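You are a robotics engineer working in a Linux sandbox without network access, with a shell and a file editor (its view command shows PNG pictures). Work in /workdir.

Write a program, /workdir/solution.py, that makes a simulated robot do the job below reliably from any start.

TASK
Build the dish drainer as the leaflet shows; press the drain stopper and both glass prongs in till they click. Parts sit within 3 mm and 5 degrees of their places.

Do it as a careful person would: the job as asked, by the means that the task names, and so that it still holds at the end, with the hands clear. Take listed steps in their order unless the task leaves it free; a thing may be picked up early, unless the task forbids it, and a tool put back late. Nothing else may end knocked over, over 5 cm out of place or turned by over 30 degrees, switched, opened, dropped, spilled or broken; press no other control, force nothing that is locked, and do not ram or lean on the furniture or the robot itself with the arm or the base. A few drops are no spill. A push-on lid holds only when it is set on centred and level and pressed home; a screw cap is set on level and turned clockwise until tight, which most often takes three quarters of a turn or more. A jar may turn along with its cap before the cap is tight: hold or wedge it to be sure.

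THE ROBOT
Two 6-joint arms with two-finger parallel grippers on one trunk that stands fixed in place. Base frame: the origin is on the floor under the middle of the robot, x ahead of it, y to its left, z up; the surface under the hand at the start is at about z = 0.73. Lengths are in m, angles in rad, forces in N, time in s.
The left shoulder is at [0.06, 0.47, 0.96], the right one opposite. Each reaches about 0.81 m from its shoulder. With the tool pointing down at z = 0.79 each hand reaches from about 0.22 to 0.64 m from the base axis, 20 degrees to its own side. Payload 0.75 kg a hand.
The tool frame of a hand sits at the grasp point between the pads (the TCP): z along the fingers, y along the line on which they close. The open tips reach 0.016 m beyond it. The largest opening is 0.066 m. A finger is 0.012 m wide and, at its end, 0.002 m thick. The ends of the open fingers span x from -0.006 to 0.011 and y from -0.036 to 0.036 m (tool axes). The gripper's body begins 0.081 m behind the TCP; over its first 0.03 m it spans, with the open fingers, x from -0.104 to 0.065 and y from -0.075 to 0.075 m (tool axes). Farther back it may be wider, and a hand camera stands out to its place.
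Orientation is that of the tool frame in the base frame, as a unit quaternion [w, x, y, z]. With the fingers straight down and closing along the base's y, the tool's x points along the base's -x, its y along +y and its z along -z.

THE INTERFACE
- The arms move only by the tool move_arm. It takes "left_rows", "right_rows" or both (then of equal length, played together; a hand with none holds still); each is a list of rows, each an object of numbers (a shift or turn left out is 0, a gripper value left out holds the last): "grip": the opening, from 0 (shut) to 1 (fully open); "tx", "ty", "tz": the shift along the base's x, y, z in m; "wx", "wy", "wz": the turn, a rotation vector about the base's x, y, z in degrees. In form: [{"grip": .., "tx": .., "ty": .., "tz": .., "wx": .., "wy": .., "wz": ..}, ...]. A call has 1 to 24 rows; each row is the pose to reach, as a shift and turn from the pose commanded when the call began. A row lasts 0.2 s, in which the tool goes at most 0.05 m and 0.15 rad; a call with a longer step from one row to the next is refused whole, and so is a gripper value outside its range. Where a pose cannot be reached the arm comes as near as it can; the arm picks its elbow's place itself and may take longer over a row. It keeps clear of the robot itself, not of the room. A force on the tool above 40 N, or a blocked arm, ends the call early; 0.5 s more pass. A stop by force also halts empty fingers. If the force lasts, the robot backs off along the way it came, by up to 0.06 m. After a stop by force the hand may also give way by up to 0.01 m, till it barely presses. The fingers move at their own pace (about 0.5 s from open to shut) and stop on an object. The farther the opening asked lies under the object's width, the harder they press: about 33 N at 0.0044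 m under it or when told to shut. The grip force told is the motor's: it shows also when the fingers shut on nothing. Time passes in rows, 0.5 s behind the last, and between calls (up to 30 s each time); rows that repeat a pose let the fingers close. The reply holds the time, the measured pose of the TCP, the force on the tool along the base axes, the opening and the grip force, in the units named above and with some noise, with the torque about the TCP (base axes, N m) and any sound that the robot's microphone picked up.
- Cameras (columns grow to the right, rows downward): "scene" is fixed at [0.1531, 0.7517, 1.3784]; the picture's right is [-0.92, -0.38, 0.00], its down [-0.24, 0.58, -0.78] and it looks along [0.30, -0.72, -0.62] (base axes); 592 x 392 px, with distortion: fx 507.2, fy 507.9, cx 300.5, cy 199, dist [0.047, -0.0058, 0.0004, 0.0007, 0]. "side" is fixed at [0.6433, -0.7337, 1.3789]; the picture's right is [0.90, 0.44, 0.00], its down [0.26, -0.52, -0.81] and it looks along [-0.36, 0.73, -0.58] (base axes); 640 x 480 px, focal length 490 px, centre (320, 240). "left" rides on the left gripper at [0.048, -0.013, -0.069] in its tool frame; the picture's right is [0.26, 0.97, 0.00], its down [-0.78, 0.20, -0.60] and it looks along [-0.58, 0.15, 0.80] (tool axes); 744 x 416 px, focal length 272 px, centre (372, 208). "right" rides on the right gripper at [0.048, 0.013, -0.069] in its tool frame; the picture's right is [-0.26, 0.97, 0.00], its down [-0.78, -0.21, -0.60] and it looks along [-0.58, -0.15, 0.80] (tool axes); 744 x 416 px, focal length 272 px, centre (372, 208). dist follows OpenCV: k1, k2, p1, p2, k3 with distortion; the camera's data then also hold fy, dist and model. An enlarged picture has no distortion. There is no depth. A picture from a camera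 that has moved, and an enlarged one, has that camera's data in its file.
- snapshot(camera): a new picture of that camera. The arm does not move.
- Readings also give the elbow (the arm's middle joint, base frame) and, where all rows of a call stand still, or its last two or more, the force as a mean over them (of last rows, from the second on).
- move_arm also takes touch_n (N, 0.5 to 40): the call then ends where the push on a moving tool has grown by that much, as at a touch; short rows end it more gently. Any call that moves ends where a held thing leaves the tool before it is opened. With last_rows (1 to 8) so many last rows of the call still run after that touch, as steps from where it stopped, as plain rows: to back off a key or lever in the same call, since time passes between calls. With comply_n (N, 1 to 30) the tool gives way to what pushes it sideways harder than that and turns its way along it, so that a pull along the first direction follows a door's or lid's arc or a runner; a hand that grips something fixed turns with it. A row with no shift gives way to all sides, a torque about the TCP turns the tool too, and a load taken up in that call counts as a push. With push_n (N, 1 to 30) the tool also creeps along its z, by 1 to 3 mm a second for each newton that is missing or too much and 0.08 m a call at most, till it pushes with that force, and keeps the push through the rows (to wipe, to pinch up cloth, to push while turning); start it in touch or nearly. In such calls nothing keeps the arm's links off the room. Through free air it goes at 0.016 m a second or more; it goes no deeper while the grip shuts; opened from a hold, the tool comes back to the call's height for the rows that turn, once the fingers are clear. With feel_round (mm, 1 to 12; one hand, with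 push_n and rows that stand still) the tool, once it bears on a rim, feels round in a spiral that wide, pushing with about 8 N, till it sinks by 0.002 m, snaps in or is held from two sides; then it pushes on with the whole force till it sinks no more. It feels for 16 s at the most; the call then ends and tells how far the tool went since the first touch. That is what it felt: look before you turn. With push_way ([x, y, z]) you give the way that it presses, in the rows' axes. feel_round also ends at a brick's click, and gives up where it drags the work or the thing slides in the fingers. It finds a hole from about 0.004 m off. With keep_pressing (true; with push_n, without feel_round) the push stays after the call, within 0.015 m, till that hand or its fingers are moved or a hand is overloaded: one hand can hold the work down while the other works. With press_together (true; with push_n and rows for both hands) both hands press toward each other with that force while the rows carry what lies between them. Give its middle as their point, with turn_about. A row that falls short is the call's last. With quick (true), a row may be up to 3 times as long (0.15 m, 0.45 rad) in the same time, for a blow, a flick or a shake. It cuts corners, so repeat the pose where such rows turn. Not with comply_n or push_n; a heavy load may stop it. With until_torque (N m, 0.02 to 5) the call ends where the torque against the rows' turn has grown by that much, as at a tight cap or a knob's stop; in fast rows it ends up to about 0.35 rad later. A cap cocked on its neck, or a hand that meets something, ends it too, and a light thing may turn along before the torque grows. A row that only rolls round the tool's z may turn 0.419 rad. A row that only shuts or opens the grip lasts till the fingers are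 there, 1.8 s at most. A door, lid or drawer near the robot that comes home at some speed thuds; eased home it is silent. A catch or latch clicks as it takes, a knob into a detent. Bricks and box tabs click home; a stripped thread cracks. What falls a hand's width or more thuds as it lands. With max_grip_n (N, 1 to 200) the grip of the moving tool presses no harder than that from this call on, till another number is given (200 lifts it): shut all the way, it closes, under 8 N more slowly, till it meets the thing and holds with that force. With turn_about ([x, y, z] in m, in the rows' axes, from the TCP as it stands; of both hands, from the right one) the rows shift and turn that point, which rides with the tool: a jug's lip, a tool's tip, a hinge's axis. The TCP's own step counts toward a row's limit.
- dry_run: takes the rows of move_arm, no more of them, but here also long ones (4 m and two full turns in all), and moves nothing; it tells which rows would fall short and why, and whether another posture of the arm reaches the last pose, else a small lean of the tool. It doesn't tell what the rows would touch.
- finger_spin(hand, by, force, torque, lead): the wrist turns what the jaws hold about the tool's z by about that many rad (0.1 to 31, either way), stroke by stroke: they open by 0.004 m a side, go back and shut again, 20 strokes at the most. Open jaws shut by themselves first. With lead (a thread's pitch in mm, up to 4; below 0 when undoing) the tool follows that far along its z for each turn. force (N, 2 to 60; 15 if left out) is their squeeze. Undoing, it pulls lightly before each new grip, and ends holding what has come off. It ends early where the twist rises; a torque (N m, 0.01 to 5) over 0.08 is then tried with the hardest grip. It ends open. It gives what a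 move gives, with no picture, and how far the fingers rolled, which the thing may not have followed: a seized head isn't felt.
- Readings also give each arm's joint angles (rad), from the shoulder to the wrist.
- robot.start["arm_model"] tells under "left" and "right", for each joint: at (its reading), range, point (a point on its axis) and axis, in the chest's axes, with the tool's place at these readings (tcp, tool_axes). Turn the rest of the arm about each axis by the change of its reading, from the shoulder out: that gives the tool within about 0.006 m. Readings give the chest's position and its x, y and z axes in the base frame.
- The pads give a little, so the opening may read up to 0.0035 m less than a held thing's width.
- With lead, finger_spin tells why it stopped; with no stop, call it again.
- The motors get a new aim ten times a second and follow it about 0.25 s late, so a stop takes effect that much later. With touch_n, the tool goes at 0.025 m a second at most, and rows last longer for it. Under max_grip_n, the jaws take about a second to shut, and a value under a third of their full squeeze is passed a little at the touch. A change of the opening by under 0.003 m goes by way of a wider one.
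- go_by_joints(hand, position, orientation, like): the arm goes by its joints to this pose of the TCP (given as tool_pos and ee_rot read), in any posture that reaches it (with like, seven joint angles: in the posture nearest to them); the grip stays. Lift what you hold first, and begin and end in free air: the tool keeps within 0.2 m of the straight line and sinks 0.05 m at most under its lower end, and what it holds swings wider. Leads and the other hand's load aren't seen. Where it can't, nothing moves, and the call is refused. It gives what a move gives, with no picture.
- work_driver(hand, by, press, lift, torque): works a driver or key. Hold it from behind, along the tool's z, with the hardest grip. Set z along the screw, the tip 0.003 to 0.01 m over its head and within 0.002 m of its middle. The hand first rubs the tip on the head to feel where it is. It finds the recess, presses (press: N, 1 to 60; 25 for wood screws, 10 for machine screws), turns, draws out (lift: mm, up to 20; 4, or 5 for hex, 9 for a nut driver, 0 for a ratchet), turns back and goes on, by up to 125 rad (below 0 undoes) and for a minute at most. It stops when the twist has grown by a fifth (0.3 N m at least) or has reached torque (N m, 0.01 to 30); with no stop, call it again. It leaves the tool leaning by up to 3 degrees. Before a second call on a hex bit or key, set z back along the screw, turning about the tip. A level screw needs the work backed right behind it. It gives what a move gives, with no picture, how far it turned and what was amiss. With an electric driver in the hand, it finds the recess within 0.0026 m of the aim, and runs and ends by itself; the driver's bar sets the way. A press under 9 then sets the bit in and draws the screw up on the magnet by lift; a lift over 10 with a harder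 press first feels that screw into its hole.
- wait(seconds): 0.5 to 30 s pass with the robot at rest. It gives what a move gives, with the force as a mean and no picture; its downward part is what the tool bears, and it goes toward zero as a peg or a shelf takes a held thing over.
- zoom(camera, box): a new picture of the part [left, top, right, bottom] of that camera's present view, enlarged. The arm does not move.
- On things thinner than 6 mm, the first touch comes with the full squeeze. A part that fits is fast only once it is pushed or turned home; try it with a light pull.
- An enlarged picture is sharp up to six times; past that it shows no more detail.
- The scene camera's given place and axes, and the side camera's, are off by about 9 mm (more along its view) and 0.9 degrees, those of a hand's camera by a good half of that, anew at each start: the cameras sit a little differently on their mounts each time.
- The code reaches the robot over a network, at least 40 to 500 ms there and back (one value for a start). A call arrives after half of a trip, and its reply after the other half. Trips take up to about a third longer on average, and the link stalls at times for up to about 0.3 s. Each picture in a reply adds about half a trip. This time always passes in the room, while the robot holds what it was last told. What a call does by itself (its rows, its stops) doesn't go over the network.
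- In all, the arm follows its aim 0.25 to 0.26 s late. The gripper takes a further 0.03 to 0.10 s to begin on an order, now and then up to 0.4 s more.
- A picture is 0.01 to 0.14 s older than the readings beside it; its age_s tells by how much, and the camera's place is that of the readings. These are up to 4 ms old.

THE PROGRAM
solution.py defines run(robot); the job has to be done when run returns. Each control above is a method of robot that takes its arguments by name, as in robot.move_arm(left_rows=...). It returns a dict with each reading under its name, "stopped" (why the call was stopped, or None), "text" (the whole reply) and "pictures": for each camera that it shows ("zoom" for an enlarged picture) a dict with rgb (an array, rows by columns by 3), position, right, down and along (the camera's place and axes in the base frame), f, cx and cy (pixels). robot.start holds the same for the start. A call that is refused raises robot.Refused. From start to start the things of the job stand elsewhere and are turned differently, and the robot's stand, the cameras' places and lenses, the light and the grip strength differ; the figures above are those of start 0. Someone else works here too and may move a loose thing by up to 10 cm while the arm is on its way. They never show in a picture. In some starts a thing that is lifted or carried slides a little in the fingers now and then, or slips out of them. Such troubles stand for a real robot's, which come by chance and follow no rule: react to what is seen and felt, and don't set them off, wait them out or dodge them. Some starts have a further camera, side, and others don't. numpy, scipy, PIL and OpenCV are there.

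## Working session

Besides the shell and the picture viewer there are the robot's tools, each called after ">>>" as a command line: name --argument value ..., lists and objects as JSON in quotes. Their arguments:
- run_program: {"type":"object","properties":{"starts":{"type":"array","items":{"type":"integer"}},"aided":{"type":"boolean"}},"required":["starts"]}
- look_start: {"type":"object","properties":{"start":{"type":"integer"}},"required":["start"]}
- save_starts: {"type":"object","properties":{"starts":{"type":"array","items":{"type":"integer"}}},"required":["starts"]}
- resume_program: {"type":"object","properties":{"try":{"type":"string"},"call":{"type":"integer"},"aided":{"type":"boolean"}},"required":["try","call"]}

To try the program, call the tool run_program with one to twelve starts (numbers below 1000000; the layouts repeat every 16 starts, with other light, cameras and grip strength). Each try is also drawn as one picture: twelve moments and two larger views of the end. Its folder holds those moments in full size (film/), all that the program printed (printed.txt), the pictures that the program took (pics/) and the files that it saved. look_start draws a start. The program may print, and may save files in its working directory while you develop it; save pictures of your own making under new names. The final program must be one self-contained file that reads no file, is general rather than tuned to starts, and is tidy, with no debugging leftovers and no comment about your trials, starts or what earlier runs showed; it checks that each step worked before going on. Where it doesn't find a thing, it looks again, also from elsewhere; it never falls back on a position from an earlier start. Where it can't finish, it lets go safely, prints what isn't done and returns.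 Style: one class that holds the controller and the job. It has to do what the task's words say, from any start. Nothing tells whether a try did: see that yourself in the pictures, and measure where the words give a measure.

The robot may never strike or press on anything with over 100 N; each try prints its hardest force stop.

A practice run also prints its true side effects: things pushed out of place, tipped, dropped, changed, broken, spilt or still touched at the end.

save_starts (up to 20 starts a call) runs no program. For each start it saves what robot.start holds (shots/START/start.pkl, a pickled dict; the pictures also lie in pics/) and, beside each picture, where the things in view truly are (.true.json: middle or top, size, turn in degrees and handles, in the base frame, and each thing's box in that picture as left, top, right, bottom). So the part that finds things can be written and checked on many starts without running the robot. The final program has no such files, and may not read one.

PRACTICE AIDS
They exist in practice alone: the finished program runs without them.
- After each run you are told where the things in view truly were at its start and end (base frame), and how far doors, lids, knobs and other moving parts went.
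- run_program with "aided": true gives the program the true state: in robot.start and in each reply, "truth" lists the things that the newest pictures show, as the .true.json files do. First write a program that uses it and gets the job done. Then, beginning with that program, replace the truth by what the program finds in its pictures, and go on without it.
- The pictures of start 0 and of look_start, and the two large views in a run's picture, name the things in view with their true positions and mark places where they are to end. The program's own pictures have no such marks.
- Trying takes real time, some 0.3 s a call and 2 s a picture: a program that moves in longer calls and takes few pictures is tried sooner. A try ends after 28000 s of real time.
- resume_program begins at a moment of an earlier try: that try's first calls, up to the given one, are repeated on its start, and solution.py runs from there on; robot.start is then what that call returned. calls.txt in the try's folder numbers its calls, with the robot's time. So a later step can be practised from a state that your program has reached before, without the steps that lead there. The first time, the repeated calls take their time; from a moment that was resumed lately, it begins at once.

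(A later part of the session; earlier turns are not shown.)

```bash
cd /workdir; cat src/c_est.py; cat dev/wrap.py
```

```text
class DrainerBuilder:
    """The controller of both arms and the job."""

    # Standard deviations: joint zeros and sag; what they leave unexplained at a posture; camera mount.
    JOINT_SD = np.r_[np.array([0.7, 0.8, 1, 1.5, 2, 2.5]) * DEG, 0.03, 0.05, 0.15, 0.15]
    DRIFT_SD = np.r_[[1.2 * MM] * 3, [0.3 * DEG] * 3]
    MOUNT_SD = np.r_[3.5 * MM, 3.5 * MM, 7 * MM, [0.4 * DEG] * 3]
    # A seat that costs more than EASY calls for a slide of the base; beyond HOPELESS, a hold is of no use.
    EASY = 1.3
    HOPELESS = 9
    # So many steps may pass without another part going in; a seat is granted so many slides and fillings.
    PATIENCE = 24
    SLIDES = 2
    FILLS = 3
    RIM_OPENING = 0.016

    def __init__(self, robot):
        self.robot = robot
        self.random = np.random.default_rng(0)
        self.meshes = all_meshes()
        self.x, self.P = np.zeros(0), np.zeros((0, 0))
        self.view_slots = [self.new_slot(np.zeros(6)) for _ in range(16)]
        self.table = Record(kind='table', parent=None, rel=flat(z=TABLE), slot=self.new_slot([0, 0, 2 * MM, 0, 0, 0]))
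        self.things = []
        self.fixtures = [TABLE_BOX, TRUNK_BOX]
        self.base = self.new_thing('base')
        for kind in ('hoop holder', 'prong holder', 'divider rack', 'rail', 'rail', 'stopper', 'cup'):
            self.new_thing(kind)
        self.first_place = None
        self.seats = seats_on(self.base, STEPS)
        self.holds = {kind: all_holds(kind, self.meshes[kind]) for kind in HOLDS}
        self.heard = ''
        self.reviews, self.finished = 0, False
        self.arms = [self.new_arm('left', 1), self.new_arm('right', -1)]
        self.take_readings(robot.start)
        for arm in self.arms:
            arm.command = arm.q.copy()
            arm.camera = Record(kind='camera', parent=arm, slot=self.new_slot(self.MOUNT_SD),
                                rel=inverse(arm.read) @ camera_pose(robot.start['pictures'][arm.name]))

    # ------------------------------------------------------------ what is where

    def new_slot(self, sd):
        """Adds unknowns to the filter."""
        slot = slice(len(self.x), len(self.x) + len(sd))
        self.x, self.P = np.pad(self.x, (0, len(sd))), np.pad(self.P, (0, len(sd)))
        self.loosen(slot, sd)
        return slot

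    def loosen(self, slot, sd, keep=1.0, about=None):
        """Keeps a share of what the filter knows in a slot and adds new uncertainty, given in the axes about."""
        spread = np.diag(sd) if about is None else adjoint(about) * sd
        self.x[slot] *= keep
        self.P[slot] *= keep
        self.P[:, slot] *= keep
        self.P[slot, slot] += spread @ spread.T

    def new_arm(self, name, side):
        shoulder = np.add(self.robot.start['arm_model'][name]['point'][1], self.robot.start['chest position'])
        return Record(kind='arm', name=name, side=side, shoulder=shoulder, q=None, held=None, tool=None, lead=np.zeros(6), failed=[],
                      joint_slot=self.new_slot(self.JOINT_SD), drift_slot=self.new_slot(self.DRIFT_SD))

    def new_thing(self, kind, home=None):
        thing = Record(kind=kind, mesh=self.meshes[kind], parent=None, rel=np.eye(4), slot=self.new_slot(np.zeros(6)),
                       stocked=bool(home), home=home, seat=None, lost_at=None, handled=False, tries=0)
        self.things.append(thing)
        for place in seats_on(thing, STOCK.get(kind, [])):
            along = 3 * MM if place.kind == 'divider' else MM
            self.put(self.new_thing(place.kind, place), thing, place.rel, [along, MM, 0.5 * MM] + [DEG] * 3)
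        return thing

    def other(self, arm):
        return self.arms[arm is self.arms[0]]

    def free_arms(self):
        return [arm for arm in self.arms if not arm.held]

    def take_readings(self, reply):
        for arm in self.arms:
            w, *xyz = reply[arm.name + '_ee_rot']
            arm.read = frame(reply[arm.name + '_tool_pos'], Rotation.from_quat([*xyz, w]).as_matrix())
            arm.opening = reply[arm.name + '_grip_width']
            arm.force = np.array(reply[arm.name + '_force'])
            q = joints_for(arm.shoulder, arm.read)
            if arm.q is not None:
                keep = np.exp(-norm((q - arm.q) * [1, 1, 1, 0.5, 0.5, 0.3]) / 1.5)
                self.loosen(arm.drift_slot, self.DRIFT_SD * np.sqrt(1 - keep ** 2), keep)
            arm.q = q
        self.heard += str(reply.get('heard', ''))

    def tool_chain(self, arm, q):
        """The true tool pose at the joint readings q, and how it moves with the filter's unknowns."""
        T, axes, places = forward(arm.shoulder, q)
        weight_at = (T[:3, 3] + places[3]) / 2
        torque = (axes * np.cross(weight_at - places, [0, 0, -1])).sum(1)
        bending = np.c_[np.eye(6), np.diag(torque)[:, 1:5]]
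        G = np.zeros((6, len(self.x)))
        G[:, arm.joint_slot] = np.c_[np.cross(places, axes), axes].T @ bending
        T = forward(arm.shoulder, q + bending @ self.x[arm.joint_slot])[0]
        return self.link(T, G, arm.drift_slot)

    def link(self, T, G, slot):
        T = T @ frame(self.x[slot][:3], rot(self.x[slot][3:]))
        G[:, slot] = adjoint(T)
        return T, G

    def chain(self, body, view=None):
        """Pose of a thing or a tool (as it was in a view), and how it moves with the filter's unknowns."""
        if body is None:
            return np.eye(4), np.zeros((6, len(self.x)))
        if body.kind == 'arm':
            T, G = self.tool_chain(body, view.q[body.name] if view else body.q)
            return self.link(T, G, view.slot) if view and body is view.arm else (T, G)
        T, G = self.chain(body.parent, view)
        return self.link(T @ body.rel, G, body.slot) if body.slot else (T @ body.rel, G)

    def pose(self, body, view=None):
        return self.chain(body, view)[0]

    def put(self, thing, parent, rel, sd):
        """Gives a thing a new place, forgetting the old one."""
        thing.parent, thing.rel = parent, rel
        self.loosen(thing.slot, sd, keep=0)

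    def hand_over(self, thing, parent, sd):
        """Lets a thing ride on another body from now on, staying where it is."""
        (T, G), (Tp, Gp) = self.chain(thing), self.chain(parent)
        A = np.eye(len(self.x))
        A[thing.slot] = adjoint(inverse(T)) @ (G - Gp)
        self.P = A @ self.P @ A.T
        self.x[thing.slot] = 0
        thing.parent, thing.rel = parent, inverse(Tp) @ T
        self.loosen(thing.slot, sd)

    def slide_sd(self, T, shift, turn):
        """Uncertainty, in its own axes, of a thing that can slide and spin on a level surface."""
        up = np.abs(T[2, :3])
        return np.r_[0.05 * MM + shift * np.sqrt(np.maximum(1 - up ** 2, 0)), 0.02 * DEG + turn * up]

    def family(self, thing):
        return [thing] + [t for child in self.things if child.parent is thing for t in self.family(child)]

    def root(self, thing):
        return thing if thing.parent.kind in ('table', 'arm') else self.root(thing.parent)

    def located(self):
        roots = [t for t in self.things if t.parent and t.parent.kind in ('table', 'arm')]
        return [t for root in roots for t in self.family(root)]

    # ------------------------------------------------------------ seeing

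    def new_view(self, arm, picture, blur=1.0):
        slot = self.view_slots.pop(0)
        self.view_slots.append(slot)
        self.loosen(slot, blur * np.r_[[0.15 * MM] * 3, [0.05 * DEG] * 3], keep=0)
        q = {a.name: a.q for a in self.arms}
        q[arm.name] = joints_for(arm.shoulder, camera_pose(picture) @ inverse(arm.camera.rel))
        return Record(arm=arm, slot=slot, q=q, camera=arm.camera,
                      fingers=Record(kind='fingers', mesh=finger_mesh(arm.opening), parent=arm, rel=np.eye(4), slot=None),
                      image=picture['rgb'].astype('f4'), size=np.array(picture['rgb'].shape[1::-1]), f=picture['f'],
                      centre=np.array([picture['cx'], picture['cy']]) - 0.5, layers=None)

    def snapshot(self, arm, blur=1.0):
        return self.new_view(arm, self.robot.snapshot(camera=arm.name)['pictures'][arm.name], blur)

    def close_up(self, arm, points):
        """An enlarged picture that takes in the given points."""
        lens = self.robot.start['pictures'][arm.name]
        X = carry(inverse(self.pose(arm.camera)), points)
        uv = project(Record(f=lens['f'], centre=np.array([lens['cx'], lens['cy']])), X)
        size = np.array(lens['rgb'].shape[1::-1])
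        half = size * np.clip(((np.ptp(uv, axis=0) + 16) / size).max(), 0.2, 1) / 2
        if half[0] > 0.42 * size[0]:
            return self.snapshot(arm)
        middle = np.clip((uv.min(0) + uv.max(0)) / 2, half, size - half)
        box = [int(v) for v in np.r_[middle - half, middle + half]]
        return self.new_view(arm, self.robot.zoom(camera=arm.name, box=box)['pictures']['zoom'])

    def scene(self, view):
        """All models with their poses in a view's camera axes, and the way up in those axes."""
        W = inverse(self.pose(view.camera, view))
        scene = [(t.mesh, W @ self.pose(t, view)) for t in self.located() + [view.fingers]]
        far = self.other(view.arm)
        if far.held:
            scene.append((finger_mesh(far.opening), W @ self.pose(far)))
        return scene, W[:3, 2]

    def fit(self, view, thing):
        """Fits a thing's edges in a view and, if enough of them are there, tells the filter.

        Returns the share of the edge points that were found, and their number.
        """
        prior, support, count, shrink = self.x.copy(), 0.0, 0, 1.0
        for _ in range(4):
            (C, Gc), (T, G) = self.chain(view.camera, view), self.chain(thing, view)
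            H = adjoint(inverse(T)) @ (G - Gc)
            S = H @ self.P @ H.T + 1e-12 * np.eye(6)
            points = contour(view, thing.mesh, inverse(C) @ T, *self.scene(view))
            if points is None:
                self.x = prior
                return 0.0, count
            J, mean, stiffness = points.J, H @ (prior - self.x), np.linalg.inv(S)
            spread = np.minimum(np.sqrt(((J @ S) * J).sum(1)), 30) * shrink
            noise = np.hypot(0.6, 0.12 * MM * view.f / points.depth)
            offsets, merit = edges_across(view, points, 4 + 3 * np.percentile(spread, 80))
            step = np.zeros(6)
            if shrink == 1 and spread.mean() > 1.5:
                step = self.best_guess(J, S, offsets, merit, np.hypot(0.3 * spread, 1))
            for scale in (0.6, 0.45, 0.3, 0.2, 0.15, 0.1, 0.07):
                width = np.hypot(scale * spread, 1.2 * noise)
                found, trust = match(offsets, merit, J @ step, width)
                weight = trust / width ** 2 * min(0.3, 50 / len(J))
                information = (J.T * weight) @ J
                step = np.linalg.solve(information + stiffness, J.T @ (weight * found) + stiffness @ mean)
            gain = self.P @ H.T @ stiffness
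            self.x = prior + gain @ (step - mean)
            support, count = np.average(trust, weights=np.where(points.either, 0.3, 1)), len(J)
            if spread.mean() < 2.5 and np.abs(J @ step).mean() < 1.5:
                break
            shrink *= 0.3
        if support < 0.45:
            self.x = prior
        else:
            self.P = self.P - gain @ (S - np.linalg.inv(information + stiffness)) @ gain.T
            self.P = (self.P + self.P.T) / 2
        return support, count

    def best_guess(self, J, S, offsets, merit, width):
        """Of many likely small motions of a model, the one that lays most of its contour on edges."""
        few = slice(None, None, max(1, len(J) // 70))
        root = np.linalg.cholesky(S)
        draws = np.vstack([np.zeros(6), 1.2 * self.random.normal(size=(700, 6))])
        for _ in range(3):
            miss = (offsets[few] - (draws @ (J[few] @ root).T)[:, :, None]) / width[few, None]
            score = (merit[few] / (1 + 0.5 * miss ** 2)).max(2).mean(1) - 0.002 * (draws ** 2).sum(1)
            best = draws[np.argsort(-score)[:8]]
            draws = np.vstack([best, np.repeat(best, 30, 0) + 0.3 * self.random.normal(size=(240, 6))])
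        return root @ best[0]

    def fit_all(self, views, things):
        """Fits things in views; returns the share of all their edge points that were found."""
        for thing in things:
            # A hoop may tip in its holes at any time.
            if thing.kind == 'hoop' and thing is not self.root(thing):
                self.loosen(slice(thing.slot.start + 4, thing.slot.start + 5), [2 * DEG], keep=0)
        results = np.reshape([self.fit(view, thing) for thing in things for view in views], (-1, 2))
        return results.prod(1).sum() / max(results[:, 1].sum(), 25)

    def calibrate(self, view):
        """Finds how a camera sits on its hand from the outline of the open fingers."""
        # A haze over the picture hides the faint edges within that outline.
        hazy, slot, outcomes = Record(**dict(vars(view), image=view.image + 150)), view.camera.slot, []
        for guess in product((-4, 4), (-4, 4), (-14, -5, 5, 14)):
            self.loosen(slot, self.MOUNT_SD, keep=0)
            self.x[slot][:3] = np.multiply(guess, MM)
            outcomes.append((self.fit(hazy, view.fingers)[0], self.x.copy(), self.P.copy()))
        _, self.x, self.P = max(outcomes, key=lambda outcome: outcome[0])

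    def covered(self, view, things, margin):
        """The pixels on some things or within a margin of them."""
        W, mask = inverse(self.pose(view.camera, view)), np.zeros(view.image.shape[:2], np.uint8)
        for thing in things:
            corners = carry(W @ self.pose(thing, view), thing.mesh.V)[thing.mesh.F]
            for triangle in project(view, corners[corners[..., 2].max(1) > 0]):
                cv2.fillConvexPoly(mask, np.clip(triangle, -5000, 5000).astype(np.int32), 1)
        return cv2.dilate(mask, np.ones((2 * margin + 1,) * 2)) > 0

    def layers_of(self, view):
        if view.layers is None:
            view.layers = colour_layers(view, self.covered(view, [view.fingers], 4))
        return view.layers

    def layers_at(self, views, height):
        """The views' colour layers laid on a level plane."""
        total = 0
        for view in views:
            X = carry(inverse(self.pose(view.camera, view)), np.dstack([GRID, np.full(GRID.shape[:2], TABLE + height)]))
            total = total + cv2.remap(self.layers_of(view), project(view, X).astype('f4'), None, cv2.INTER_LINEAR)
        return total[..., :-1] / np.maximum(total[..., -1:], 0.7)

    def open_cells(self, near):
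        """The cells to search: those near a point, if one is given, but for the ones under the leaflet."""
        cells = np.ones(GRID.shape[:2], bool) if near is None else norm(GRID - near[:2]) < 0.16
        if self.first_place is not None:
            cells &= np.abs(GRID - self.first_place[:2, 3] - [0.35, 0]).max(2) > 0.21
        return cells

    def candidates(self, thing, views, near):
< truncated lines 289-305 >
...erate(yaws):
                scores[k] *= 0.1 + np.maximum(footprint_score(layer, carry(flat(yaw=yaw), patch)[..., :2]), 0)
        best = scores.max(0) ** (1 / len(patches)) - 0.1
        best[~self.open_cells(near)] = 0
        for T, half in [self.box(known) for known in self.located() if known.parent is self.table]:
            best[box_distance(np.dstack([GRID, np.full(best.shape, T[2, 3])]), (T, half)) < 8 * MM] = 0
        found = []
        while len(found) < 4 and best.max() > max(0.08, 0.5 * found[0][0] if found else 0):
            cell = np.unravel_index(best.argmax(), best.shape)
            found.append((best[cell], flat(*GRID[cell], 0, yaws[scores[(slice(None), *cell)].argmax()])))
            best[norm(GRID - GRID[cell]) < 0.7 * thing.mesh.half.max() + 0.01] = 0
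        return found

    def trial(self, thing, views, parent, rel, sd, score=0.0):
        """How well a guess at a thing's place suits the views, and what the filter would know with it."""
        before = self.x.copy(), self.P.copy()
        self.put(thing, parent, rel, sd)
        support = self.fit_all(self.clearest(views, thing), self.family(thing))
        outcome = Record(support=support, merit=support + score, parent=parent, rel=rel, x=self.x, P=self.P)
        thing.parent, (self.x, self.P) = None, before
        return outcome

    def standing_trials(self, thing, views, near):
        guesses = self.candidates(thing, views, near)
        if thing is self.base:
            guesses = [(score, rel @ flat(yaw=turn)) for score, rel in guesses[:2] for turn in (0, np.pi)]
        sd = self.slide_sd(np.eye(4), 5 * MM, min(4 * MM / thing.mesh.half.max(), 8 * DEG))
        return [self.trial(thing, views, self.table, rel, sd, score) for score, rel in guesses]

    def clues(self, view, paint):
        """A view's edge layers and the layer of a paint, saying nothing where known things of that paint are."""
        layers = self.layers_of(view)
        clues = np.dstack([edge_layers(view), cv2.dilate(layers[..., LAYERS.index([paint])], np.ones((3, 3)))])
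        blind = self.covered(view, [t for t in self.located() if paint in t.mesh.paint], 2) | (layers[..., -1] == 0)
        blind[[0, -1]] = blind[:, [0, -1]] = True
        clues[blind] = [0] * 8 + [0.3]
        return clues

    def climb(self, poses, score):
        """Improves the best of many poses by random steps; returns a few unlike ones with their scores."""
        poses = poses[np.argsort(-score(poses))]
        for count in np.geomspace(60, 6, 24).astype(int):
            shape = (count, 24, 6)
            steps = self.random.standard_t(2, shape) * (self.random.random(shape) < 0.35) * np.sqrt(count / 60)
            steps[:, 0] = 0
            brood = np.array([[T @ frame(step[:3] * 4 * MM, rot(step[3:] * 14 * DEG)) for step in row]
                              for T, row in zip(poses, steps)])
            scores = score(brood.reshape(-1, 4, 4)).reshape(count, -1)
            poses, scores = brood[np.arange(count), scores.argmax(1)], scores.max(1)
            alike = cdist(*[(poses[:, :3, 2:] * [0.04, 1]).reshape(count, -1)] * 2) < 0.012
            order = np.argsort((alike & (scores > scores[:, None])).sum(1) * 3 / count - scores)
            poses, scores = poses[order], scores[order]
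        return poses, scores

    def fallen_trials(self, part, views, near):
        """Trials of a part that may lie any way up, beginning with random poses on spots of its colour."""
        self.fit_all(views, self.located())
        outline = outline_of(part.mesh, TELLTALE[part.kind])
        sights = [(view, self.clues(view, TELLTALE[part.kind]), inverse(self.pose(view.camera, view))) for view in views]
        cells = GRID[self.open_cells(near)]
        spots = np.vstack([np.c_[cells, np.full(len(cells), TABLE + height)] for height in np.arange(0.003, 0.15, 0.006)])
        colour = sum(clues[(*pixel_of(view, carry(W, spots)), 8)] - 0.3 for view, clues, W in sights)
        if colour.max(initial=0) < 0.5:
            return []

        def score(poses):
            sunk = np.maximum(TABLE - 4 * MM - carry(poses, outline.points[::4])[..., 2].min(1), 0)
            # A rail looks the same upside down.
            inverted = (part.kind == 'rail') & (poses[:, 2, 2] < -0.1)
            return sum(likeness(view, clues, outline, W @ poses) for view, clues, W in sights) - 30 * sunk - inverted

        spots = self.random.choice(spots[colour > 0.7 * colour.max()], 4000)
        turns = Rotation.from_quat(self.random.normal(size=(len(spots), 4))).as_matrix()
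        poses, scores = self.climb(np.array([frame(*guess) for guess in zip(spots, turns)]), score)
        sd = [2 * MM] * 3 + [min(2 * MM / part.mesh.half.max(), 6 * DEG)] * 3
        return [self.trial(part, views, self.table, inverse(self.pose(self.table)) @ T @ frame(-outline.middle), sd,
                           0.5 * score / len(views)) for T, score in zip(poses, scores)]

    def seated_trials(self, part, views, near):
        """Trials of a part in its holder and in the free seats near a point."""
        seats = [part.home] if part.stocked else []
        if near is not None and self.base.parent:
            seats += [seat for seat in self.waiting()
                      if seat.kind == part.kind and norm(self.seat_pose(seat)[:2, 3] - near[:2]) < 0.05]
        return [self.trial(part, views, seat.parent, seat.rel, k * np.r_[2 * MM, MM, MM, [2 * DEG] * 3], -0.02 * k)
                for seat in seats for k in (1, 3)]

    def find(self, thing, views, near=None):
        """Searches views for a thing, near a point or all over the table. One that was handled may have fallen over."""
        rounds = [self.seated_trials(thing, views, near)]
        if not thing.stocked:
            rounds.append(self.standing_trials(thing, views, near))
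        if thing.handled and thing.kind in TELLTALE:
            rounds.append(self.fallen_trials(thing, views, near))
        best = None
        for trials in rounds:
            better = [trial for trial in trials if trial.support > (best.support + 0.04 if best else 0.45)]
            best = max(better, key=lambda trial: trial.merit, default=best)
        if best:
            thing.parent, thing.rel, self.x, self.P = best.parent, best.rel, best.x, best.P
            thing.lost_at = None
        if self.base.parent and self.first_place is None:
            self.note_surroundings()
        return bool(best)

    def note_surroundings(self):
        """Marks the space behind the base, where the leaflet leans, as one to keep out of."""
        self.first_place = frame(self.pose(self.base)[:3, 3])
        leaflet = self.first_place @ frame((0.13, 0, 0), rot((0, 30 * DEG, 0))) @ frame((0.05, 0, 0.155))
        self.fixtures.append((leaflet, np.array([0.05, 0.22, 0.155])))

    def clearest(self, views, thing):
        """The views that show most of a thing, two of each hand at the most."""
        shown = []
        for view in views:
            M = inverse(self.pose(view.camera, view)) @ self.pose(thing, view)
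            points = contour(view, thing.mesh, M, *self.scene(view))
            if points is not None:
                shown.append((len(points.uv), view))
        shown.sort(key=lambda s: -s[0])
        best = []
        for count, view in shown:
            if count > 0.4 * shown[0][0] and sum(v.arm is view.arm for v in best) < 2:
                best.append(view)
        return best

    def box(self, thing):
        return self.pose(thing) @ frame(thing.mesh.middle), thing.mesh.half



# ================= development wrapper =================
import pickle as _pk, time as _tm, traceback as _tb
DROPS = [('stopper', 'cup', 'prong', 'divider')]
class _Robot:
    def __init__(s, r):
        s.r, s.start, s.Refused, s.n, s.t, s.truth = r, r.start, r.Refused, 0, 0, r.start.get('truth')
        s.f = open('log.pkl', 'wb'); s.txt = open('log.txt', 'w'); s.t0 = _tm.time(); s.keep('start', {}, r.start)
    def keep(s, name, k, r):
        for cam, p in r['pictures'].items(): p['file'] = '%03d_%s.png' % (s.n, cam)
        s.dump((name, s.n, k, dict(r, pictures={c: {a: b for a, b in p.items() if a != 'rgb'} for c, p in r['pictures'].items()})))
    def dump(s, x): _pk.dump(x, s.f); s.f.flush()
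    def say(s, *a): print('%d %.0fs' % (s.n, s.t), *a, file=s.txt, flush=True)
    def __getattr__(s, name):
        def call(**k):
            r = getattr(s.r, name)(**k); s.n += 1; s.t = r.get('time_s', s.t); s.keep(name, k, r)
            if r['pictures']: s.truth = r.get('truth')
            if r['stopped'] or r.get('heard') or any('reach' in x for x in r): s.say('  !!', r['stopped'], r.get('heard'), [(x, v) for x, v in r.items() if 'reach' in x])
            return r
        return call
def _f(v, k=1e3, d=1): return '[' + ' '.join('%.*f' % (d, x * k) for x in np.ravel(v)) + ']'
def _g(g): return _f(g[:3]) + _f(g[3:], 1 / DEG)
class _Dev(DrainerBuilder):
    plan = None
    def new_view(s, arm, picture, blur=1.0):
        v = super().new_view(arm, picture, blur); v.file = picture['file']; return v
    def fit(s, view, thing, *a, **k):
        r = super().fit(view, thing, *a, **k)
        if r[1]: s.fits = getattr(s, 'fits', [])[-40:] + ['%s%s:%.2f/%d' % (thing.kind[:2], view.file[-6], *r)]
        return r
    def keep_views(s, views):
        for v in views:
            W = inverse(s.pose(v.camera, v))
            s.robot.dump(('view', s.robot.n, v.file, dict(f=v.f, centre=v.centre, size=v.size, W=W, arm=v.arm.name,
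                things=[(t.kind, W @ s.pose(t, v), t.parent.kind) for t in s.located()], fingers=[(a.opening, W @ s.pose(a, v)) for a in s.arms])))
    def find(s, thing, views, *a, **k):
        s.fits = []; r = super().find(thing, views, *a, **k); s.keep_views(views)
        s.robot.say('find', thing.kind, r, *((_f(s.pose(thing)[:3, 3], 1, 3), '%.0f' % (yaw_of(s.pose(thing)) / DEG), thing.parent.kind, s.true_state(thing) if thing.kind in HOLDS and s.base.parent else '') if r else s.fits[:12])); return r
    def confirm(s, thing, views, *a, **k):
        s.fits = []; root = s.root(thing); T = s.pose(root)
        try: super().confirm(thing, views, *a, **k)
        finally:
            s.keep_views(views); s.robot.say('  confirm', thing.kind, bool(root.parent), _g(gap(T, s.pose(root))), *s.fits[:14]); s.fits = []
    def measure_held(s, arm, views):
        s.fits = []; H = s.in_hand(arm)
        try: super().measure_held(arm, views)
        finally:
            s.keep_views(views); s.robot.say('  held', s.state() if s.plan else '', *s.fits, 'inhand', _g(gap(H, s.in_hand(arm))), s.true_state(arm.held)); s.fits = []
    def state(s):
        return _g(gap(s.seat_pose(s.plan.seat) @ s.plan.spin, s.pose(s.plan.part)))
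    def true_state(s, part):
        tr = s.robot.truth or []; name = dict(rail='drainer rail', hoop='plate hoop', cup='cutlery cup', divider='cup divider', prong='glass prong', stopper='drain stopper')[part.kind]
        B = [t for t in tr if t['name'] == 'drainer base']; c = s.box(part)[0][:3, 3]; P = [t for t in tr if t['name'] == name and norm(c - t['centre']) < 0.025]
        if not P: return ''
        P = min(P, key=lambda t: norm(c - t['centre']))
        return 'err ' + _f(c - P['centre'] - ((s.pose(s.base) @ [.001, 0, .012, 1])[:3] - B[0]['centre'] if B else 0)) + ' tilt %.1f/%s' % (np.arccos(min(1, s.pose(part)[2, 2])) / DEG, P['tilt'])
    def steer(s, arm, goal, *a, **k):
        super().steer(arm, goal, *a, **k)
        s.robot.say('    steer', s.state() if arm.held and s.plan else _g(gap(goal, s.pose(arm))), 'push', k.get('push'), 'F', _f(arm.force, 1, 0))
    def watch(s, arm, points, *a, **k):
        r = super().watch(arm, points, *a, **k); s.robot.say('  watch', arm.name, r, 'cam-target', _f(s.pose(arm.camera)[:3, 3] - points.mean(0), d=0)); return r
    def set_grip(s, arm, opening):
        super().set_grip(arm, opening); s.robot.say('  grip %.4f' % opening, arm.opening)
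    def desc(s, g):
        T = g.tool @ frame(PAD); return '%s %s%d/%d' % (g.part.kind, g.arm.name[0].upper(), round(np.arccos(-T[2, 2]) / DEG), round(1e3 * norm(T[:2, 3])))
    def pick(s, grip, seat):
        s.robot.say('PICK', s.desc(grip), 'real %.0f' % (_tm.time() - s.robot.t0)); super().pick(grip, seat)
    def change_hands(s, grip, meeting):
        s.robot.say('PASS', s.desc(grip)); super().change_hands(grip, meeting)
    def place(s, plan):
        s.plan = plan; s.robot.say('PLACE', plan.part.kind, plan.arm.name, _f(plan.seat.rel[:3, 3], d=0))
        try: return super().place(plan)
        finally: s.plan = None
    def sink(s, plan):
        r = super().sink(plan)
        if not r: s.robot.say('STUCK', s.state())
        return r
    def shows(s, part, views):
        s.fits = []; r = super().shows(part, views); s.keep_views(views)
        if not r: s.robot.say('UNSEEN', part.kind, *s.fits)
        return r
    def sits(s, part, seat):
        r = super().sits(part, seat); s.robot.say('END', part.kind, r, *s.fits, _f(s.offset(part, seat)), s.true_state(part)); return r
    def tops(s):
        s.robot.say('TOPS', _f([carry(inverse(s.seat_pose(h.seat)) @ s.pose(h), [HOOP_TOP])[0, 0] for h in s.fitted('hoop')]), _f([s.x[h.slot][0] for h in s.fitted('rail')]), _f([s.x[h.slot][5] for h in s.fitted('hoop')], 1 / DEG))
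    def right_hoop(s, hoops):
        s.tops(); s.robot.say('STRAIGHT'); super().right_hoop(hoops)
    def wiggle(s, arm, seat):
        T = s.pose(arm) @ frame(PAD); super().wiggle(arm, seat); s.robot.say('  WIGGLE', _g(gap(T, s.pose(arm) @ frame(PAD))), '%.1f' % (1e3 * carry(inverse(s.seat_pose(seat)) @ s.pose(arm), [PAD])[0, 0]), arm.opening)
    def review(s):
        s.robot.say('REVIEW'); super().review()
        if s.finished: s.tops()
    def advance(s):
        try: super().advance()
        except RuntimeError as e: s.robot.say('FAILED', e); raise
    drops = None
    def lift(s, arm):
        if s.drops is None: s.drops = list(DROPS[int(round(1e4 * norm(np.array(s.robot.start['left_tool_pos'])))) % len(DROPS)])
        if arm.held.kind not in s.drops: return super().lift(arm)
        s.drops.remove(arm.held.kind); s.robot.say('TESTDROP', arm.held.kind)
        s.line(arm, raised(s.pose(arm), dict(hoop=0.06, divider=0.06).get(arm.held.kind, 0.04)), 0.007)
        if arm.held.kind in ('hoop', 'divider'): s.line(arm, frame((0.004, 0.004, 0)) @ s.pose(arm))
        s.lose(arm.held); s.line(arm, raised(s.pose(arm), 0.04), 0.007, opening=arm.opening + 6 * MM); raise RuntimeError('test drop')
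    def slide_base(s, slide):
        T = s.pose(s.base); s.robot.say('SLIDE', slide.arm.name[0].upper(), _f(slide.stops[-1][:2], d=0), 'at', _f(slide.tool[:3, 3]))
        super().slide_base(slide); s.robot.say('END slid', _g(gap(T, s.pose(s.base))))
def run(robot):
    r = _Robot(robot)
    try: _Dev(r).build()
    except Exception: r.say(_tb.format_exc()); print(_tb.format_exc()[-600:])
    r.say('FINISHED real %.0f cpu %.0f' % (_tm.time() - r.t0, _tm.process_time()))
```

```bash
cd /workdir; grep -n "cup\|divider" runs/024_start5/log.txt | cut -c1-220 | head -80
```

```text
4:12 12s find divider rack True [0.286 -0.320 0.730] 85 table 
8:12 12s find cup True [0.295 -0.422 0.730] 102 table err [1.5 -3.2 0.0] tilt 0.0/0
319:406 523s PICK cup R5/0 real 894
320:408 529s   confirm cup True [0.5 2.7 -0.2][0.0 0.0 -0.1] cuh:0.60/259 cuh:0.60/259
321:410 531s   confirm cup True [0.6 0.0 0.1][-0.0 0.0 -0.0] cuh:0.61/352 cuh:0.61/352
325:415 537s TESTDROP cup
330:423 553s find cup True [0.297 -0.419 0.731] 102 table err [3.6 -0.9 -0.3] tilt 0.0/0
331:423 553s PICK cup R5/0 real 934
332:425 557s   confirm cup True [-0.7 1.0 0.1][0.0 0.0 0.1] cuh:0.68/256
333:427 559s   confirm cup True [0.3 0.3 0.1][-0.0 0.0 -0.0] cuh:0.65/352 cuh:0.65/352
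338:434 568s PLACE cup right [113 44 8]
363:463 600s END cup True cuo:0.64/157 cuh:0.68/336 [0.7 0.3] err [1.6 1.1 0.4] tilt 0.4/0
364:463 600s PICK divider R0/0 real 1016
365:465 607s   confirm divider True [1.4 -0.5 0.0][0.0 -0.0 -0.5] dih:0.64/169 dih:0.69/96
366:467 609s   confirm divider True [0.2 0.9 -0.1][-0.0 0.0 0.3] dih:0.56/159 dih:0.81/128
370:472 615s TESTDROP divider
375:481 631s find divider True [0.288 -0.299 0.770] -97 table err [0.9 -1.1 1.9] tilt 98.1/97
379:487 643s find divider True [0.299 -0.196 0.754] -96 table err [1.0 -1.5 1.3] tilt 82.2/97
380:487 643s PICK divider R30/12 real 1080
381:491 662s   confirm divider True [-0.1 0.4 0.0][0.1 -0.1 -0.4] dih:0.82/140
382:493 664s   confirm divider True [-0.1 -1.3 0.2][0.0 -0.0 0.0] dih:0.78/189
387:501 674s FAILED the fingers missed the divider
391:508 689s find divider True [0.299 -0.195 0.753] -97 table err [1.1 -0.7 1.0] tilt 81.7/97
395:514 702s find divider True [0.298 -0.195 0.754] -95 table err [1.1 -0.5 1.2] tilt 82.1/97
396:514 702s PICK divider R50/12 real 1153
397:516 709s   confirm divider True [0.8 0.5 -0.1][0.0 0.3 -0.2] dih:0.76/145
398:518 711s   confirm divider True [-0.3 -0.8 0.2][0.0 -0.2 -0.2] dih:0.81/182
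403:526 721s FAILED the fingers missed the divider
407:532 732s find divider True [0.294 -0.194 0.752] 84 table err [2.1 -1.2 0.3] tilt 81.8/97
411:538 745s find divider True [0.294 -0.194 0.753] -97 table err [2.1 -0.8 0.6] tilt 82.6/97
412:538 745s PICK divider R25/12 real 1218
413:540 753s   confirm divider True [0.2 -0.1 0.2][0.1 -0.4 -0.7] dih:0.82/128
414:542 755s   confirm divider True [-0.7 -1.6 0.4][0.1 -0.1 0.2] dih:0.75/199
419:550 765s FAILED the fingers missed the divider
423:557 782s find divider True [0.294 -0.194 0.753] -96 table err [1.0 -1.5 0.5] tilt 82.2/97
427:563 796s find divider True [0.294 -0.194 0.753] -95 table err [1.0 -1.4 0.8] tilt 82.4/97
428:563 796s PICK divider R50/12 real 1293
429:566 806s   confirm divider True [0.4 0.4 -0.0][-0.0 -0.4 -0.2] dih:0.69/136
430:568 808s   confirm divider True [-0.5 -0.4 0.0][-0.1 0.1 0.1] dih:0.69/140
435:576 818s FAILED the fingers missed the divider
439:582 829s find divider True [0.294 -0.193 0.753] -97 table err [1.6 -1.5 0.9] tilt 82.4/97
443:589 846s find divider True [0.294 -0.193 0.753] 85 table err [1.7 -1.2 0.8] tilt 82.0/97
444:589 846s PICK divider R45/12 real 1360
445:591 853s   confirm divider True [0.9 -0.7 0.2][0.0 0.2 -0.4] dih:0.79/160
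446:593 854s   confirm divider True [-0.5 -0.5 0.1][-0.0 -0.3 0.0] dih:0.76/197
451:601 864s FAILED the fingers missed the divider
455:608 880s find divider True [0.294 -0.192 0.753] 83 table err [0.6 -1.0 0.7] tilt 81.9/97
459:615 896s find divider True [0.288 -0.296 0.767] 87 table err [0.8 -0.7 0.9] tilt 97.8/97
460:615 896s PICK divider L50/12 real 1431
461:618 907s   confirm divider True [-1.3 0.0 0.0][-0.0 0.1 -0.1] dif:0.77/137
462:620 909s   confirm divider True [0.1 0.3 -0.1][-0.0 0.0 -0.1] dif:0.81/162
467:627 918s FAILED the fingers do not get to the divider
468:627 918s PICK divider R50/12 real 1464
469:631 933s   confirm divider True [1.6 -0.7 0.0][0.0 0.4 -0.2] dih:0.81/148
470:633 935s   confirm divider True [0.1 0.0 -0.1][0.0 -0.1 0.2] dih:0.78/173
475:640 943s PLACE divider right [113 44 11]
529:696 1011s PLACE divider right [113 44 11]
554:721 1032s FAILED the divider cannot be set down as it is held
556:723 1037s PASS divider L35/12
559:729 1045s   confirm divider True [0.6 0.8 -0.5][0.1 -0.0 -0.1]
561:731 1048s   confirm divider True [-0.4 0.4 0.5][0.5 0.4 -0.0]
567:742 1062s PLACE divider left [113 44 11]
615:794 1122s UNSEEN divider dio:0.06/79 dif:0.40/133
616:794 1122s FAILED the divider is not home
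620:800 1133s find divider True [0.399 -0.150 0.837] -89 table err [0.8 -0.3 0.7] tilt 100.6/100
624:807 1148s find divider True [0.400 -0.150 0.837] 90 table err [0.7 -0.2 0.8] tilt 100.4/100
625:807 1148s PICK divider L50/12 real 1920
626:809 1154s   confirm divider True [-0.6 -0.4 0.1][0.0 0.1 0.0] dif:0.87/109
627:811 1156s   confirm divider True [-0.2 -0.1 0.1][-0.0 -0.1 -0.0] dif:0.83/126
632:818 1165s PASS divider R35/12
635:826 1184s   confirm divider True [-1.3 -2.2 -0.5][-0.8 0.6 0.3]
637:828 1186s   confirm divider True [-0.5 -1.0 0.5][-0.6 0.3 -0.0]
643:839 1200s PLACE divider right [113 44 11]
712:911 1275s FAILED the divider cannot be set down as it is held
714:913 1279s PASS divider L50/12
717:920 1292s   confirm divider True [-0.3 0.2 -0.4][-0.2 0.2 0.0]
719:922 1294s   confirm divider True [-0.2 -0.5 -0.7][0.1 -0.1 0.2]
725:933 1309s PASS divider R35/12
728:939 1316s   confirm divider True [0.4 0.8 -0.1][0.3 -0.1 0.2]
730:941 1318s   confirm divider True [0.0 -0.5 0.2][-0.2 0.1 -0.1]
```

```bash
cd /workdir; sed -n 1,429p src/a_geo.py | sed -n 150,429p
```

```text
def strain(shoulder, T):
    """A cost for tool poses that passes 1 near the ends of the arm's reach and of its joints' ranges."""
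    q = np.abs(joints_for(shoulder, T))
    span = norm(wrist_of(T) - shoulder)
    excess = [(span - 0.55) / 0.035, (0.26 - span) / 0.06, (q[..., 3] - 1.2) / 0.8, (0.75 - q[..., 4]) / 0.35,
              (q[..., 4] - 1.85) / 0.22, (q[..., 5] - 2.0) / 0.7]
    return sum(np.maximum(e, 0) ** 4 for e in excess) + 0.05 * q[..., 5]


def hand_balls(opening, side):
    """Balls (x, y, z, radius) in tool axes that cover the fingers, the gripper and its camera."""
    finger = [(0, 1, 14.5, 1.5), (7, 1, 14.5, 1.5), (-2, 4, 5, 3), (8, 4, 5, 3), (-5, 8, -8, 6), (8, 8, -8, 6),
              (-9, 12, -25, 9), (8, 12, -25, 9), (-13, 16, -47, 12), (16, 16, -47, 12), (-10, 18, -70, 13),
              (8, 18, -70, 13)]
    fingers = np.array([(x, s * y, z, r) for x, y, z, r in finger for s in (-1, 1)])
    body = [(x, y, -98, 19) for x in (-12, 12) for y in (-58, -29, 0, 29, 58)]
    body += [(x, y, -90, 9) for x in (-22, 22) for y in (-66, 66)]
    body += [(52, -15 * side, -73, 17), (-84, 0, -114, 35), (-45, 0, -130, 24)]
    body += [(0, 0, z, 36) for z in (-140, -170, -200)]
    travel = np.vstack([np.sign(fingers) * [0, 0.5, 0, 0], np.zeros((len(body), 4))])
    return np.vstack([fingers, body]) * MM + np.multiply.outer(opening, travel)


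def tightness(room, margin):
    """A cost that rises from 0 at the margin to 4 where there is no room."""
    return 4 * np.maximum(1 - room / margin, 0) ** 2


def box_distance(points, box):
    T, half = box
    d = np.abs((points - T[:3, 3]) @ T[:3, :3]) - half
    return norm(np.maximum(d, 0)) + np.minimum(d.max(-1), 0)


# ---------------------------------------------------------------- part models, in mm

# Red, green, blue, and whether the brightness depends too much on the light to be relied on.
PAINT = dict(table=(175, 175, 180, 0), tray=(92, 100, 112, 0), floor=(76, 83, 93, 0), hole=(22, 20, 20, 0),
             wood=(165, 130, 85, 0), green=(90, 155, 62, 0), orange=(200, 100, 42, 0), white=(205, 207, 202, 1),
             rim=(205, 207, 202, 1), inner=(120, 122, 117, 0), steel=(170, 170, 170, 1), finger=(0, 0, 0, 0))


def skin(rings, paints, at=(0, 0, 0)):
    """Triangles between successive rings. A paint marked '~' gives no edges worth fitting."""
    count, n = rings.shape[:2]
    i, j = np.meshgrid(np.arange(count - 1), np.arange(n), indexing='ij')
    a, b = i * n + j, i * n + (j + 1) % n
    faces = np.stack([a, b, b + n, a, b + n, a + n], -1).reshape(-1, 3)
    paints = [paints] * (count - 1) if isinstance(paints, str) else paints
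    return rings.reshape(-1, 3) + at, faces, np.repeat(paints, 2 * n)


def lathe(profile, paints, at=(0, 0, 0), half=None, n=6):
    """Sweeps a profile of (radius, z) round an axis or a rectangle; a radius of None closes it."""
    if half is None:
        angle = np.arange(4 * n) * np.pi / 2 / n
        core, out = 0, np.c_[np.cos(angle), np.sin(angle)]
    else:
        corners = np.array([[1, 1], [-1, 1], [-1, -1], [1, -1]])
        angle = (np.arange(4)[:, None] + np.linspace(0, 1, n + 1)).ravel() * np.pi / 2
        core, out = np.repeat(corners * half, n + 1, 0), np.c_[np.cos(angle), np.sin(angle)] if n else corners
    rings = [np.c_[0 * out if r is None else core + r * out, np.full(len(out), z)] for r, z in profile]
    return skin(np.array(rings, float), paints, at)


def block(half_x, half_y, bottom, top, paints, at=(0, 0, 0)):
    return lathe([(None, bottom), (0, bottom), (0, top), (None, top)], paints, at, (half_x, half_y), 0)


def turned(piece, vector, at):
    return piece[0] @ rot(vector).T + at, piece[1], piece[2]


def slab(half_x, half_y, half_z, corner, edge, height):
    """A green block with rounded corners in its x-z outline and rounded edges at its y faces."""
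    end = [(corner - edge * (1 - np.cos(a)), half_y - edge * (1 - np.sin(a))) for a in np.radians([0, 30, 60, 88])]
    end.append((None, half_y))
    piece = lathe([(r, -z) for r, z in end[::-1]] + end, 'green', half=(half_x - corner, half_z - corner), n=3)
    return turned(piece, (np.pi / 2, 0, 0), (0, 0, height))


def bead(outer, inner, top, r):
    """Profile of a wall's rounded top."""
    angles = np.radians([0, 30, 60, 90])
    return ([(outer - r + r * np.cos(a), top - r + r * np.sin(a)) for a in angles]
            + [(inner + r - r * np.sin(a), top - r + r * np.cos(a)) for a in angles])


def mesh(pieces):
    starts = np.cumsum([0] + [len(p[0]) for p in pieces])
    V = np.vstack([p[0] for p in pieces]) * MM
    F = np.vstack([p[1] + s for p, s in zip(pieces, starts)])
    N = np.cross(V[F[:, 1]] - V[F[:, 0]], V[F[:, 2]] - V[F[:, 0]])
    real = norm(N) > 1e-12
    F, N, marked = F[real], N[real] / norm(N[real])[:, None], np.concatenate([p[2] for p in pieces])[real]
    paint = np.char.lstrip(marked, '~')
    sides = {}
    for face, corners in enumerate(F.tolist()):
        for a, b in zip(corners, corners[1:] + corners[:1]):
            sides.setdefault((min(a, b), max(a, b)), []).append(face)
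    edges, pairs = map(np.array, zip(*[(e, f) for e, f in sides.items() if len(f) == 2]))
    fold = (N[pairs[:, 0]] * N[pairs[:, 1]]).sum(1)
    colour = np.array([PAINT[p] for p in paint], float)
    sharp = (fold < 0.78) | (colour[pairs[:, 0]] != colour[pairs[:, 1]]).any(1)
    keep = (sharp | (fold < 0.9999)) & (paint == marked)[pairs].all(1)
    return Record(V=V, F=F, N=N, paint=paint, colour=colour,
                  edges=edges[keep], pairs=pairs[keep], sharp=sharp[keep],
                  middle=(V.max(0) + V.min(0)) / 2, half=(V.max(0) - V.min(0)) / 2,
                  corners=np.array(list(product(*zip(V.min(0), V.max(0))))))


def outline_of(model, paint, count=240):
    """Points spread along a model's edges, taken from the middle of those that have a certain paint."""
    A, D = model.V[model.edges[:, 0]], np.diff(model.V[model.edges], axis=1)[:, 0]
    length = np.r_[0, np.cumsum(norm(D))]
    s = (np.arange(count) + 0.5) * length[-1] / count
    k = np.searchsorted(length, s) - 1
    points, painted = A[k] + ((s - length[k]) / norm(D[k]))[:, None] * D[k], model.paint[model.pairs[k, 0]] == paint
    middle = points[painted].mean(0)
    return Record(points=points - middle, middle=middle, painted=painted, directions=D[k], sharp=model.sharp[k],
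                  normals=model.N[model.pairs[k].T])


DRAIN = (110, -74)
RAILS = [(-46, -55), (-46, 55)]
CUP = (113, 44)
SOCKETS = [(85, -34), (135, -34)]
HOOP_HOLES = [-64, -32, 0, 32, 64]
HOOP_TOP = (0, 0, 95 * MM)
# Heights of the middles and half sizes of boxes that cover a hoop.
HOOP_BOXES = [(95, (6, 28, 7)), (93, (3, 48, 5)), (45, (3, 58, 45))]


def base_mesh():
    pieces = [lathe([(None, 0), (11, 0)] + bead(11, 8, 20, 1.3) + [(8, 8), (None, 8)],
                    ['~tray'] + ['tray'] * 4 + ['~tray'] * 5 + ['~floor'], half=(148.5, 93.5), n=4)]
    for (x, y), end in product(RAILS, (-86, 86)):
        pieces.append(lathe([(None, 8), (3, 8), (3, 20.5), (1.5, 22), (None, 22)], 'tray', (x + end, y, 0), n=4))
    for place, outer, inner, top in [(s, 8.9, 4.2, 24) for s in SOCKETS] + [(DRAIN, 12.45, 8.3, 17)]:
        profile = [(None, 8), (outer, 8), (outer, top), (inner + 1, top), (inner, top - 0.7), (inner, 8.1), (None, 8.1)]
        pieces.append(lathe(profile, ['tray'] * 4 + ['hole', '~hole'], (*place, 0)))
    for quarter in range(4):
        d, length = ((28.8, 20), (42.8, 16))[quarter % 2]
        cut = [(d, 8), (d + 4, 8), (d + 4, 18.5), (d + 1.6, 18.5), (d, 16.3)]
        core = [np.mean(cut, 0)] * 5
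        rings = [[(x, y, z) for x, z in c] for c, y in ((core, length), (cut, length), (cut, -length), (core, -length))]
        pieces.append(turned(skin(np.array(rings), 'tray'), (0, 0, quarter * np.pi / 2), (*CUP, 0)))
    return mesh(pieces)


def rail_mesh():
    holes = [lathe([(3.61, 22.02), (3.6, 22.02), (None, 22.02)], ['wood', 'hole'], (x, 0, 0), n=4)
             for x in [-86, 86] + HOOP_HOLES]
    return mesh([block(98, 12, 0, 22, 'wood')] + holes)


def hoop_mesh():
    leg = [(55, 0, 0, 0), (55, 0, 0, 1.8), (55, 1.5, 0, 3), (55, 40, 0, 3)]
    leg += [(37 + 18 * np.cos(a), 77 + 18 * np.sin(a), a, 3) for a in np.linspace(0, np.pi / 2, 6)]
    wire = leg + [(-y, z, np.pi - a, r) for y, z, a, r in leg[::-1]]
    u = np.arange(12) * np.pi / 6
    rings = [np.c_[r * np.cos(u), y + r * np.sin(u) * np.cos(a), z + r * np.sin(u) * np.sin(a)] for y, z, a, r in wire]
    return mesh([skin(np.array(rings), 'steel'), slab(6, 28, 7, 2.5, 2.5, 95)])


def cup_mesh():
    pieces = [lathe([(None, 0), (6, 0)] + bead(6, 3.5, 90, 0.8) + [(3.5, 3), (None, 3)],
                    ['white'] * 2 + ['rim'] * 6 + ['inner', 'inner', '~inner'], half=(22, 36), n=4)]
    pieces += [block(3, 1.5, 3, 85, ['~inner', 'inner', 'white'], (x, y, 0)) for x in (-22.5, 22.5) for y in (-4, 4)]
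    return mesh(pieces)


def prong_mesh():
    profile = [(None, 0), (3, 0), (4, 1), (4, 14), (7, 14), (7, 99), (8, 99), (8, 110), (4, 114), (None, 114)]
    return mesh([lathe(profile, ['white'] * 5 + ['green'] * 4)])


def stopper_mesh():
    profile = [(None, 0), (7, 0), (8, 1), (8, 7), (12.5, 7), (12.5, 10.2), (7, 10.2), (7, 25), (5, 27), (None, 27)]
    return mesh([lathe(profile, 'orange')])


def finger_mesh(opening):
    # Sections along a finger: z, front edge, back edge, thickness. The fingers toe in by 6 degrees.
    cuts = [(16, 8.6, -1.5, 1.25), (-11.8, 14.1, -11.4, 10.8), (-29.8, 17.75, -17.95, 16.7), (-40.8, 20.1, -22, 19.6),
            (-45.8, 27.3, -23.9, 18.6), (-51.8, 27.5, -26, 19), (-58.8, 25, -26, 19), (-80, 20, -22, 19)]
    rings = []
    for z, front, back, thick in cuts:
        y = opening / MM / 2 + 0.1025 * max(14.2 - z, 0)
        rings.append([(front, y, z), (back, y, z), (back, y + thick, z), (front, y + thick, z)])
    rings = np.array([[np.mean(rings[0], 0)] * 4] + rings + [[np.mean(rings[-1], 0)] * 4])
    paints = ['finger'] * 5 + ['~finger'] * 4
    return mesh([skin(rings, paints), skin(rings[:, ::-1] * [1, -1, 1], paints)])


def all_meshes():
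    bars = [block(98, 12, 6, 44, 'wood', (0, y, 0)) for y in (-55, 55)]
    cheeks = [block(32, 2.5, 10, 40, 'wood', (0, y, 0)) for y in (-5, 5)]
    return {'base': base_mesh(), 'stopper': stopper_mesh(), 'rail': rail_mesh(), 'hoop': hoop_mesh(),
            'cup': cup_mesh(), 'divider': mesh([slab(24.5, 2, 52.5, 8, 0.8, 52.5)]), 'prong': prong_mesh(),
            'hoop holder': mesh([block(100, 70, 0, 6, 'wood')] + bars),
            'divider rack': mesh([block(35, 22, 0, 10, 'wood')] + cheeks),
            'prong holder': mesh([block(50, 25, 0, 20, 'wood')])}


# ---------------------------------------------------------------- the kit

# What each holder carries, where, and how deep (mm).
STOCK = {'hoop holder': [('hoop', (38 * k, 0, 8), 36) for k in range(-2, 3)],
         'divider rack': [('divider', (0, 0, 10), 30)],
         'prong holder': [('prong', (x, 0, 6), 14) for x in (-26, 26)]}

# The leaflet's order: part, its place on the base, depth of its fit (mm).
STEPS = ([('stopper', (*DRAIN, 10), 7)] + [('rail', (*p, 8), 14) for p in RAILS]
         + [('hoop', (RAILS[0][0] + x, 0, 8), 22) for x in HOOP_HOLES]
         + [('cup', (*CUP, 8), 10.5), ('divider', (*CUP, 11), 84)] + [('prong', (*p, 10), 14) for p in SOCKETS])
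# The round parts, which are also those that click.
ROUND = ('stopper', 'prong')
# The paint by which a part that has fallen over is spotted.
TELLTALE = {'stopper': 'orange', 'rail': 'wood', 'hoop': 'green', 'divider': 'green', 'prong': 'green'}

# Ways to hold each part: height of the pads, their largest shift along the part, width between them,
# opening on approach (all mm), heading and largest tilt (degrees).
HOLDS = {'stopper': [(20, 0, 14, 36, 0, 40)],
         'rail': [(14, 60, 24, 38, 0, 35)],
         'hoop': [(98.5, 19, 12, 24, 90, 70)],
         'cup': [(78, 24, 56, 66, 90, 45)],
         'divider': [(99, 12, 4, 24, 0, 50), (96, 0, 49, 64, 90, 20)],
         'prong': [(104.5, 0, 16, 34, 0, 45)]}
# The same for taking a part from its side, with the hand's turn from upright (tilt, lean) and how far
# the pads stay short of the part's middle. These serve to pick a part up or pass it on, not to fit it.
SIDE_HOLDS = {'stopper': [(20, 0, 14, 30, 0, 45, 90, 0, 2), (7, 0, 25, 40, 0, 45, 110, 0, 2)],
              'rail': [(11, 60, 22, 38, 0, 30, 0, 90, 3)],
              'hoop': [(95, 19, 14, 30, 90, 45, 0, 90, 3)],
              'divider': [(45, 0, 49, 64, 90, 30, 90, 0, 6)],
              'prong': [(60, 0, 14, 30, 0, 45, 90, 0, 3)]}

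# Poses of a part's middle at which it may change hands.
MEETINGS = np.array([frame((0.36, 0, 0.99), Rotation.from_euler('ZYX', angles, degrees=True).as_matrix())
                     for angles in product(range(0, 360, 15), range(-90, 91, 30), range(-90, 91, 45))])

# Rounds of places to look over the table from: x, y to the hand's own side, heading, tilt.
LOOKOUTS = [[(0.32, 0.2, 10, -20), (0.38, 0.26, 10, -10), (0.44, 0.2, 10, 0)],
            [(0.52, 0.3, -20, 0), (0.5, 0.42, 30, -5), (0.33, 0.38, -20, -20)]]


def hold_rows(model, height, farthest, width, opening, heading, most, side_tilt=0, side_lean=0, short=0):
    """For each hold of one sort: tool pose in the part's axes, width, opening, cost, and if it serves for fitting."""
    upright = not (side_tilt or side_lean)
    shifts = np.unique(np.linspace(-farthest, farthest, 5 if upright else 3))
    for shift, tilt, side in product(shifts, range(-most, most + 1, 5 if upright else 15), [1] if upright else [-1, 1]):
        pads = np.array([0, 0, height]) + shift * attitude(heading, 0)[:, 0]
        tool = frame(pads * MM, attitude(heading, tilt + side * side_tilt, side * side_lean))
        # A part that is held off its middle swings this far if the grip gives.
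        swing = np.arctan2(abs(shift), abs(height - model.middle[2] / MM))
        cost = 0.25 * (tilt / min(most, 55)) ** 2 + 0.4 * swing + (not upright)
        yield tool @ frame(-PAD - [0, 0, short * MM]), width * MM, opening * MM, cost, upright


def all_holds(kind, model):
    """A part's holds, the spins that leave it the same, and the leans with which a hold may be taken."""
    rows = [row for sort in HOLDS[kind] + SIDE_HOLDS.get(kind, []) for row in hold_rows(model, *sort)]
    tools, width, opening, cost, upright = map(np.array, zip(*rows))
    angles = np.array([0, -12, 12, -21, 21, -30, 30] if kind == 'rail' else [0])
    pads = frame((0, 0, HOLDS[kind][0][0] * MM))
    return Record(tools=tools, width=width, opening=opening, cost=cost + 5 * (width - width.min()), upright=upright,
                  spins=np.array([flat(yaw=a * DEG) for a in range(0, 360, 30 if kind in ROUND else 180)]),
                  leans=np.array([pads @ frame((0, 0, 0.14 * MM * abs(a)), rot((a * DEG, 0, 0))) @ inverse(pads)
                                  for a in angles]),
                  lean_cost=np.abs(angles) / 18, passes=None)


def new_seat(kind, parent, rel, depth):
    return Record(kind=kind, parent=parent, rel=rel, depth=depth, lift=0.1 if kind == 'hoop' else depth + 0.03,
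                  part=None, slides=0, fills=0)


def seats_on(parent, listed):
    return [new_seat(kind, parent, frame(np.array(place) * MM), depth * MM) for kind, place, depth in listed]
```

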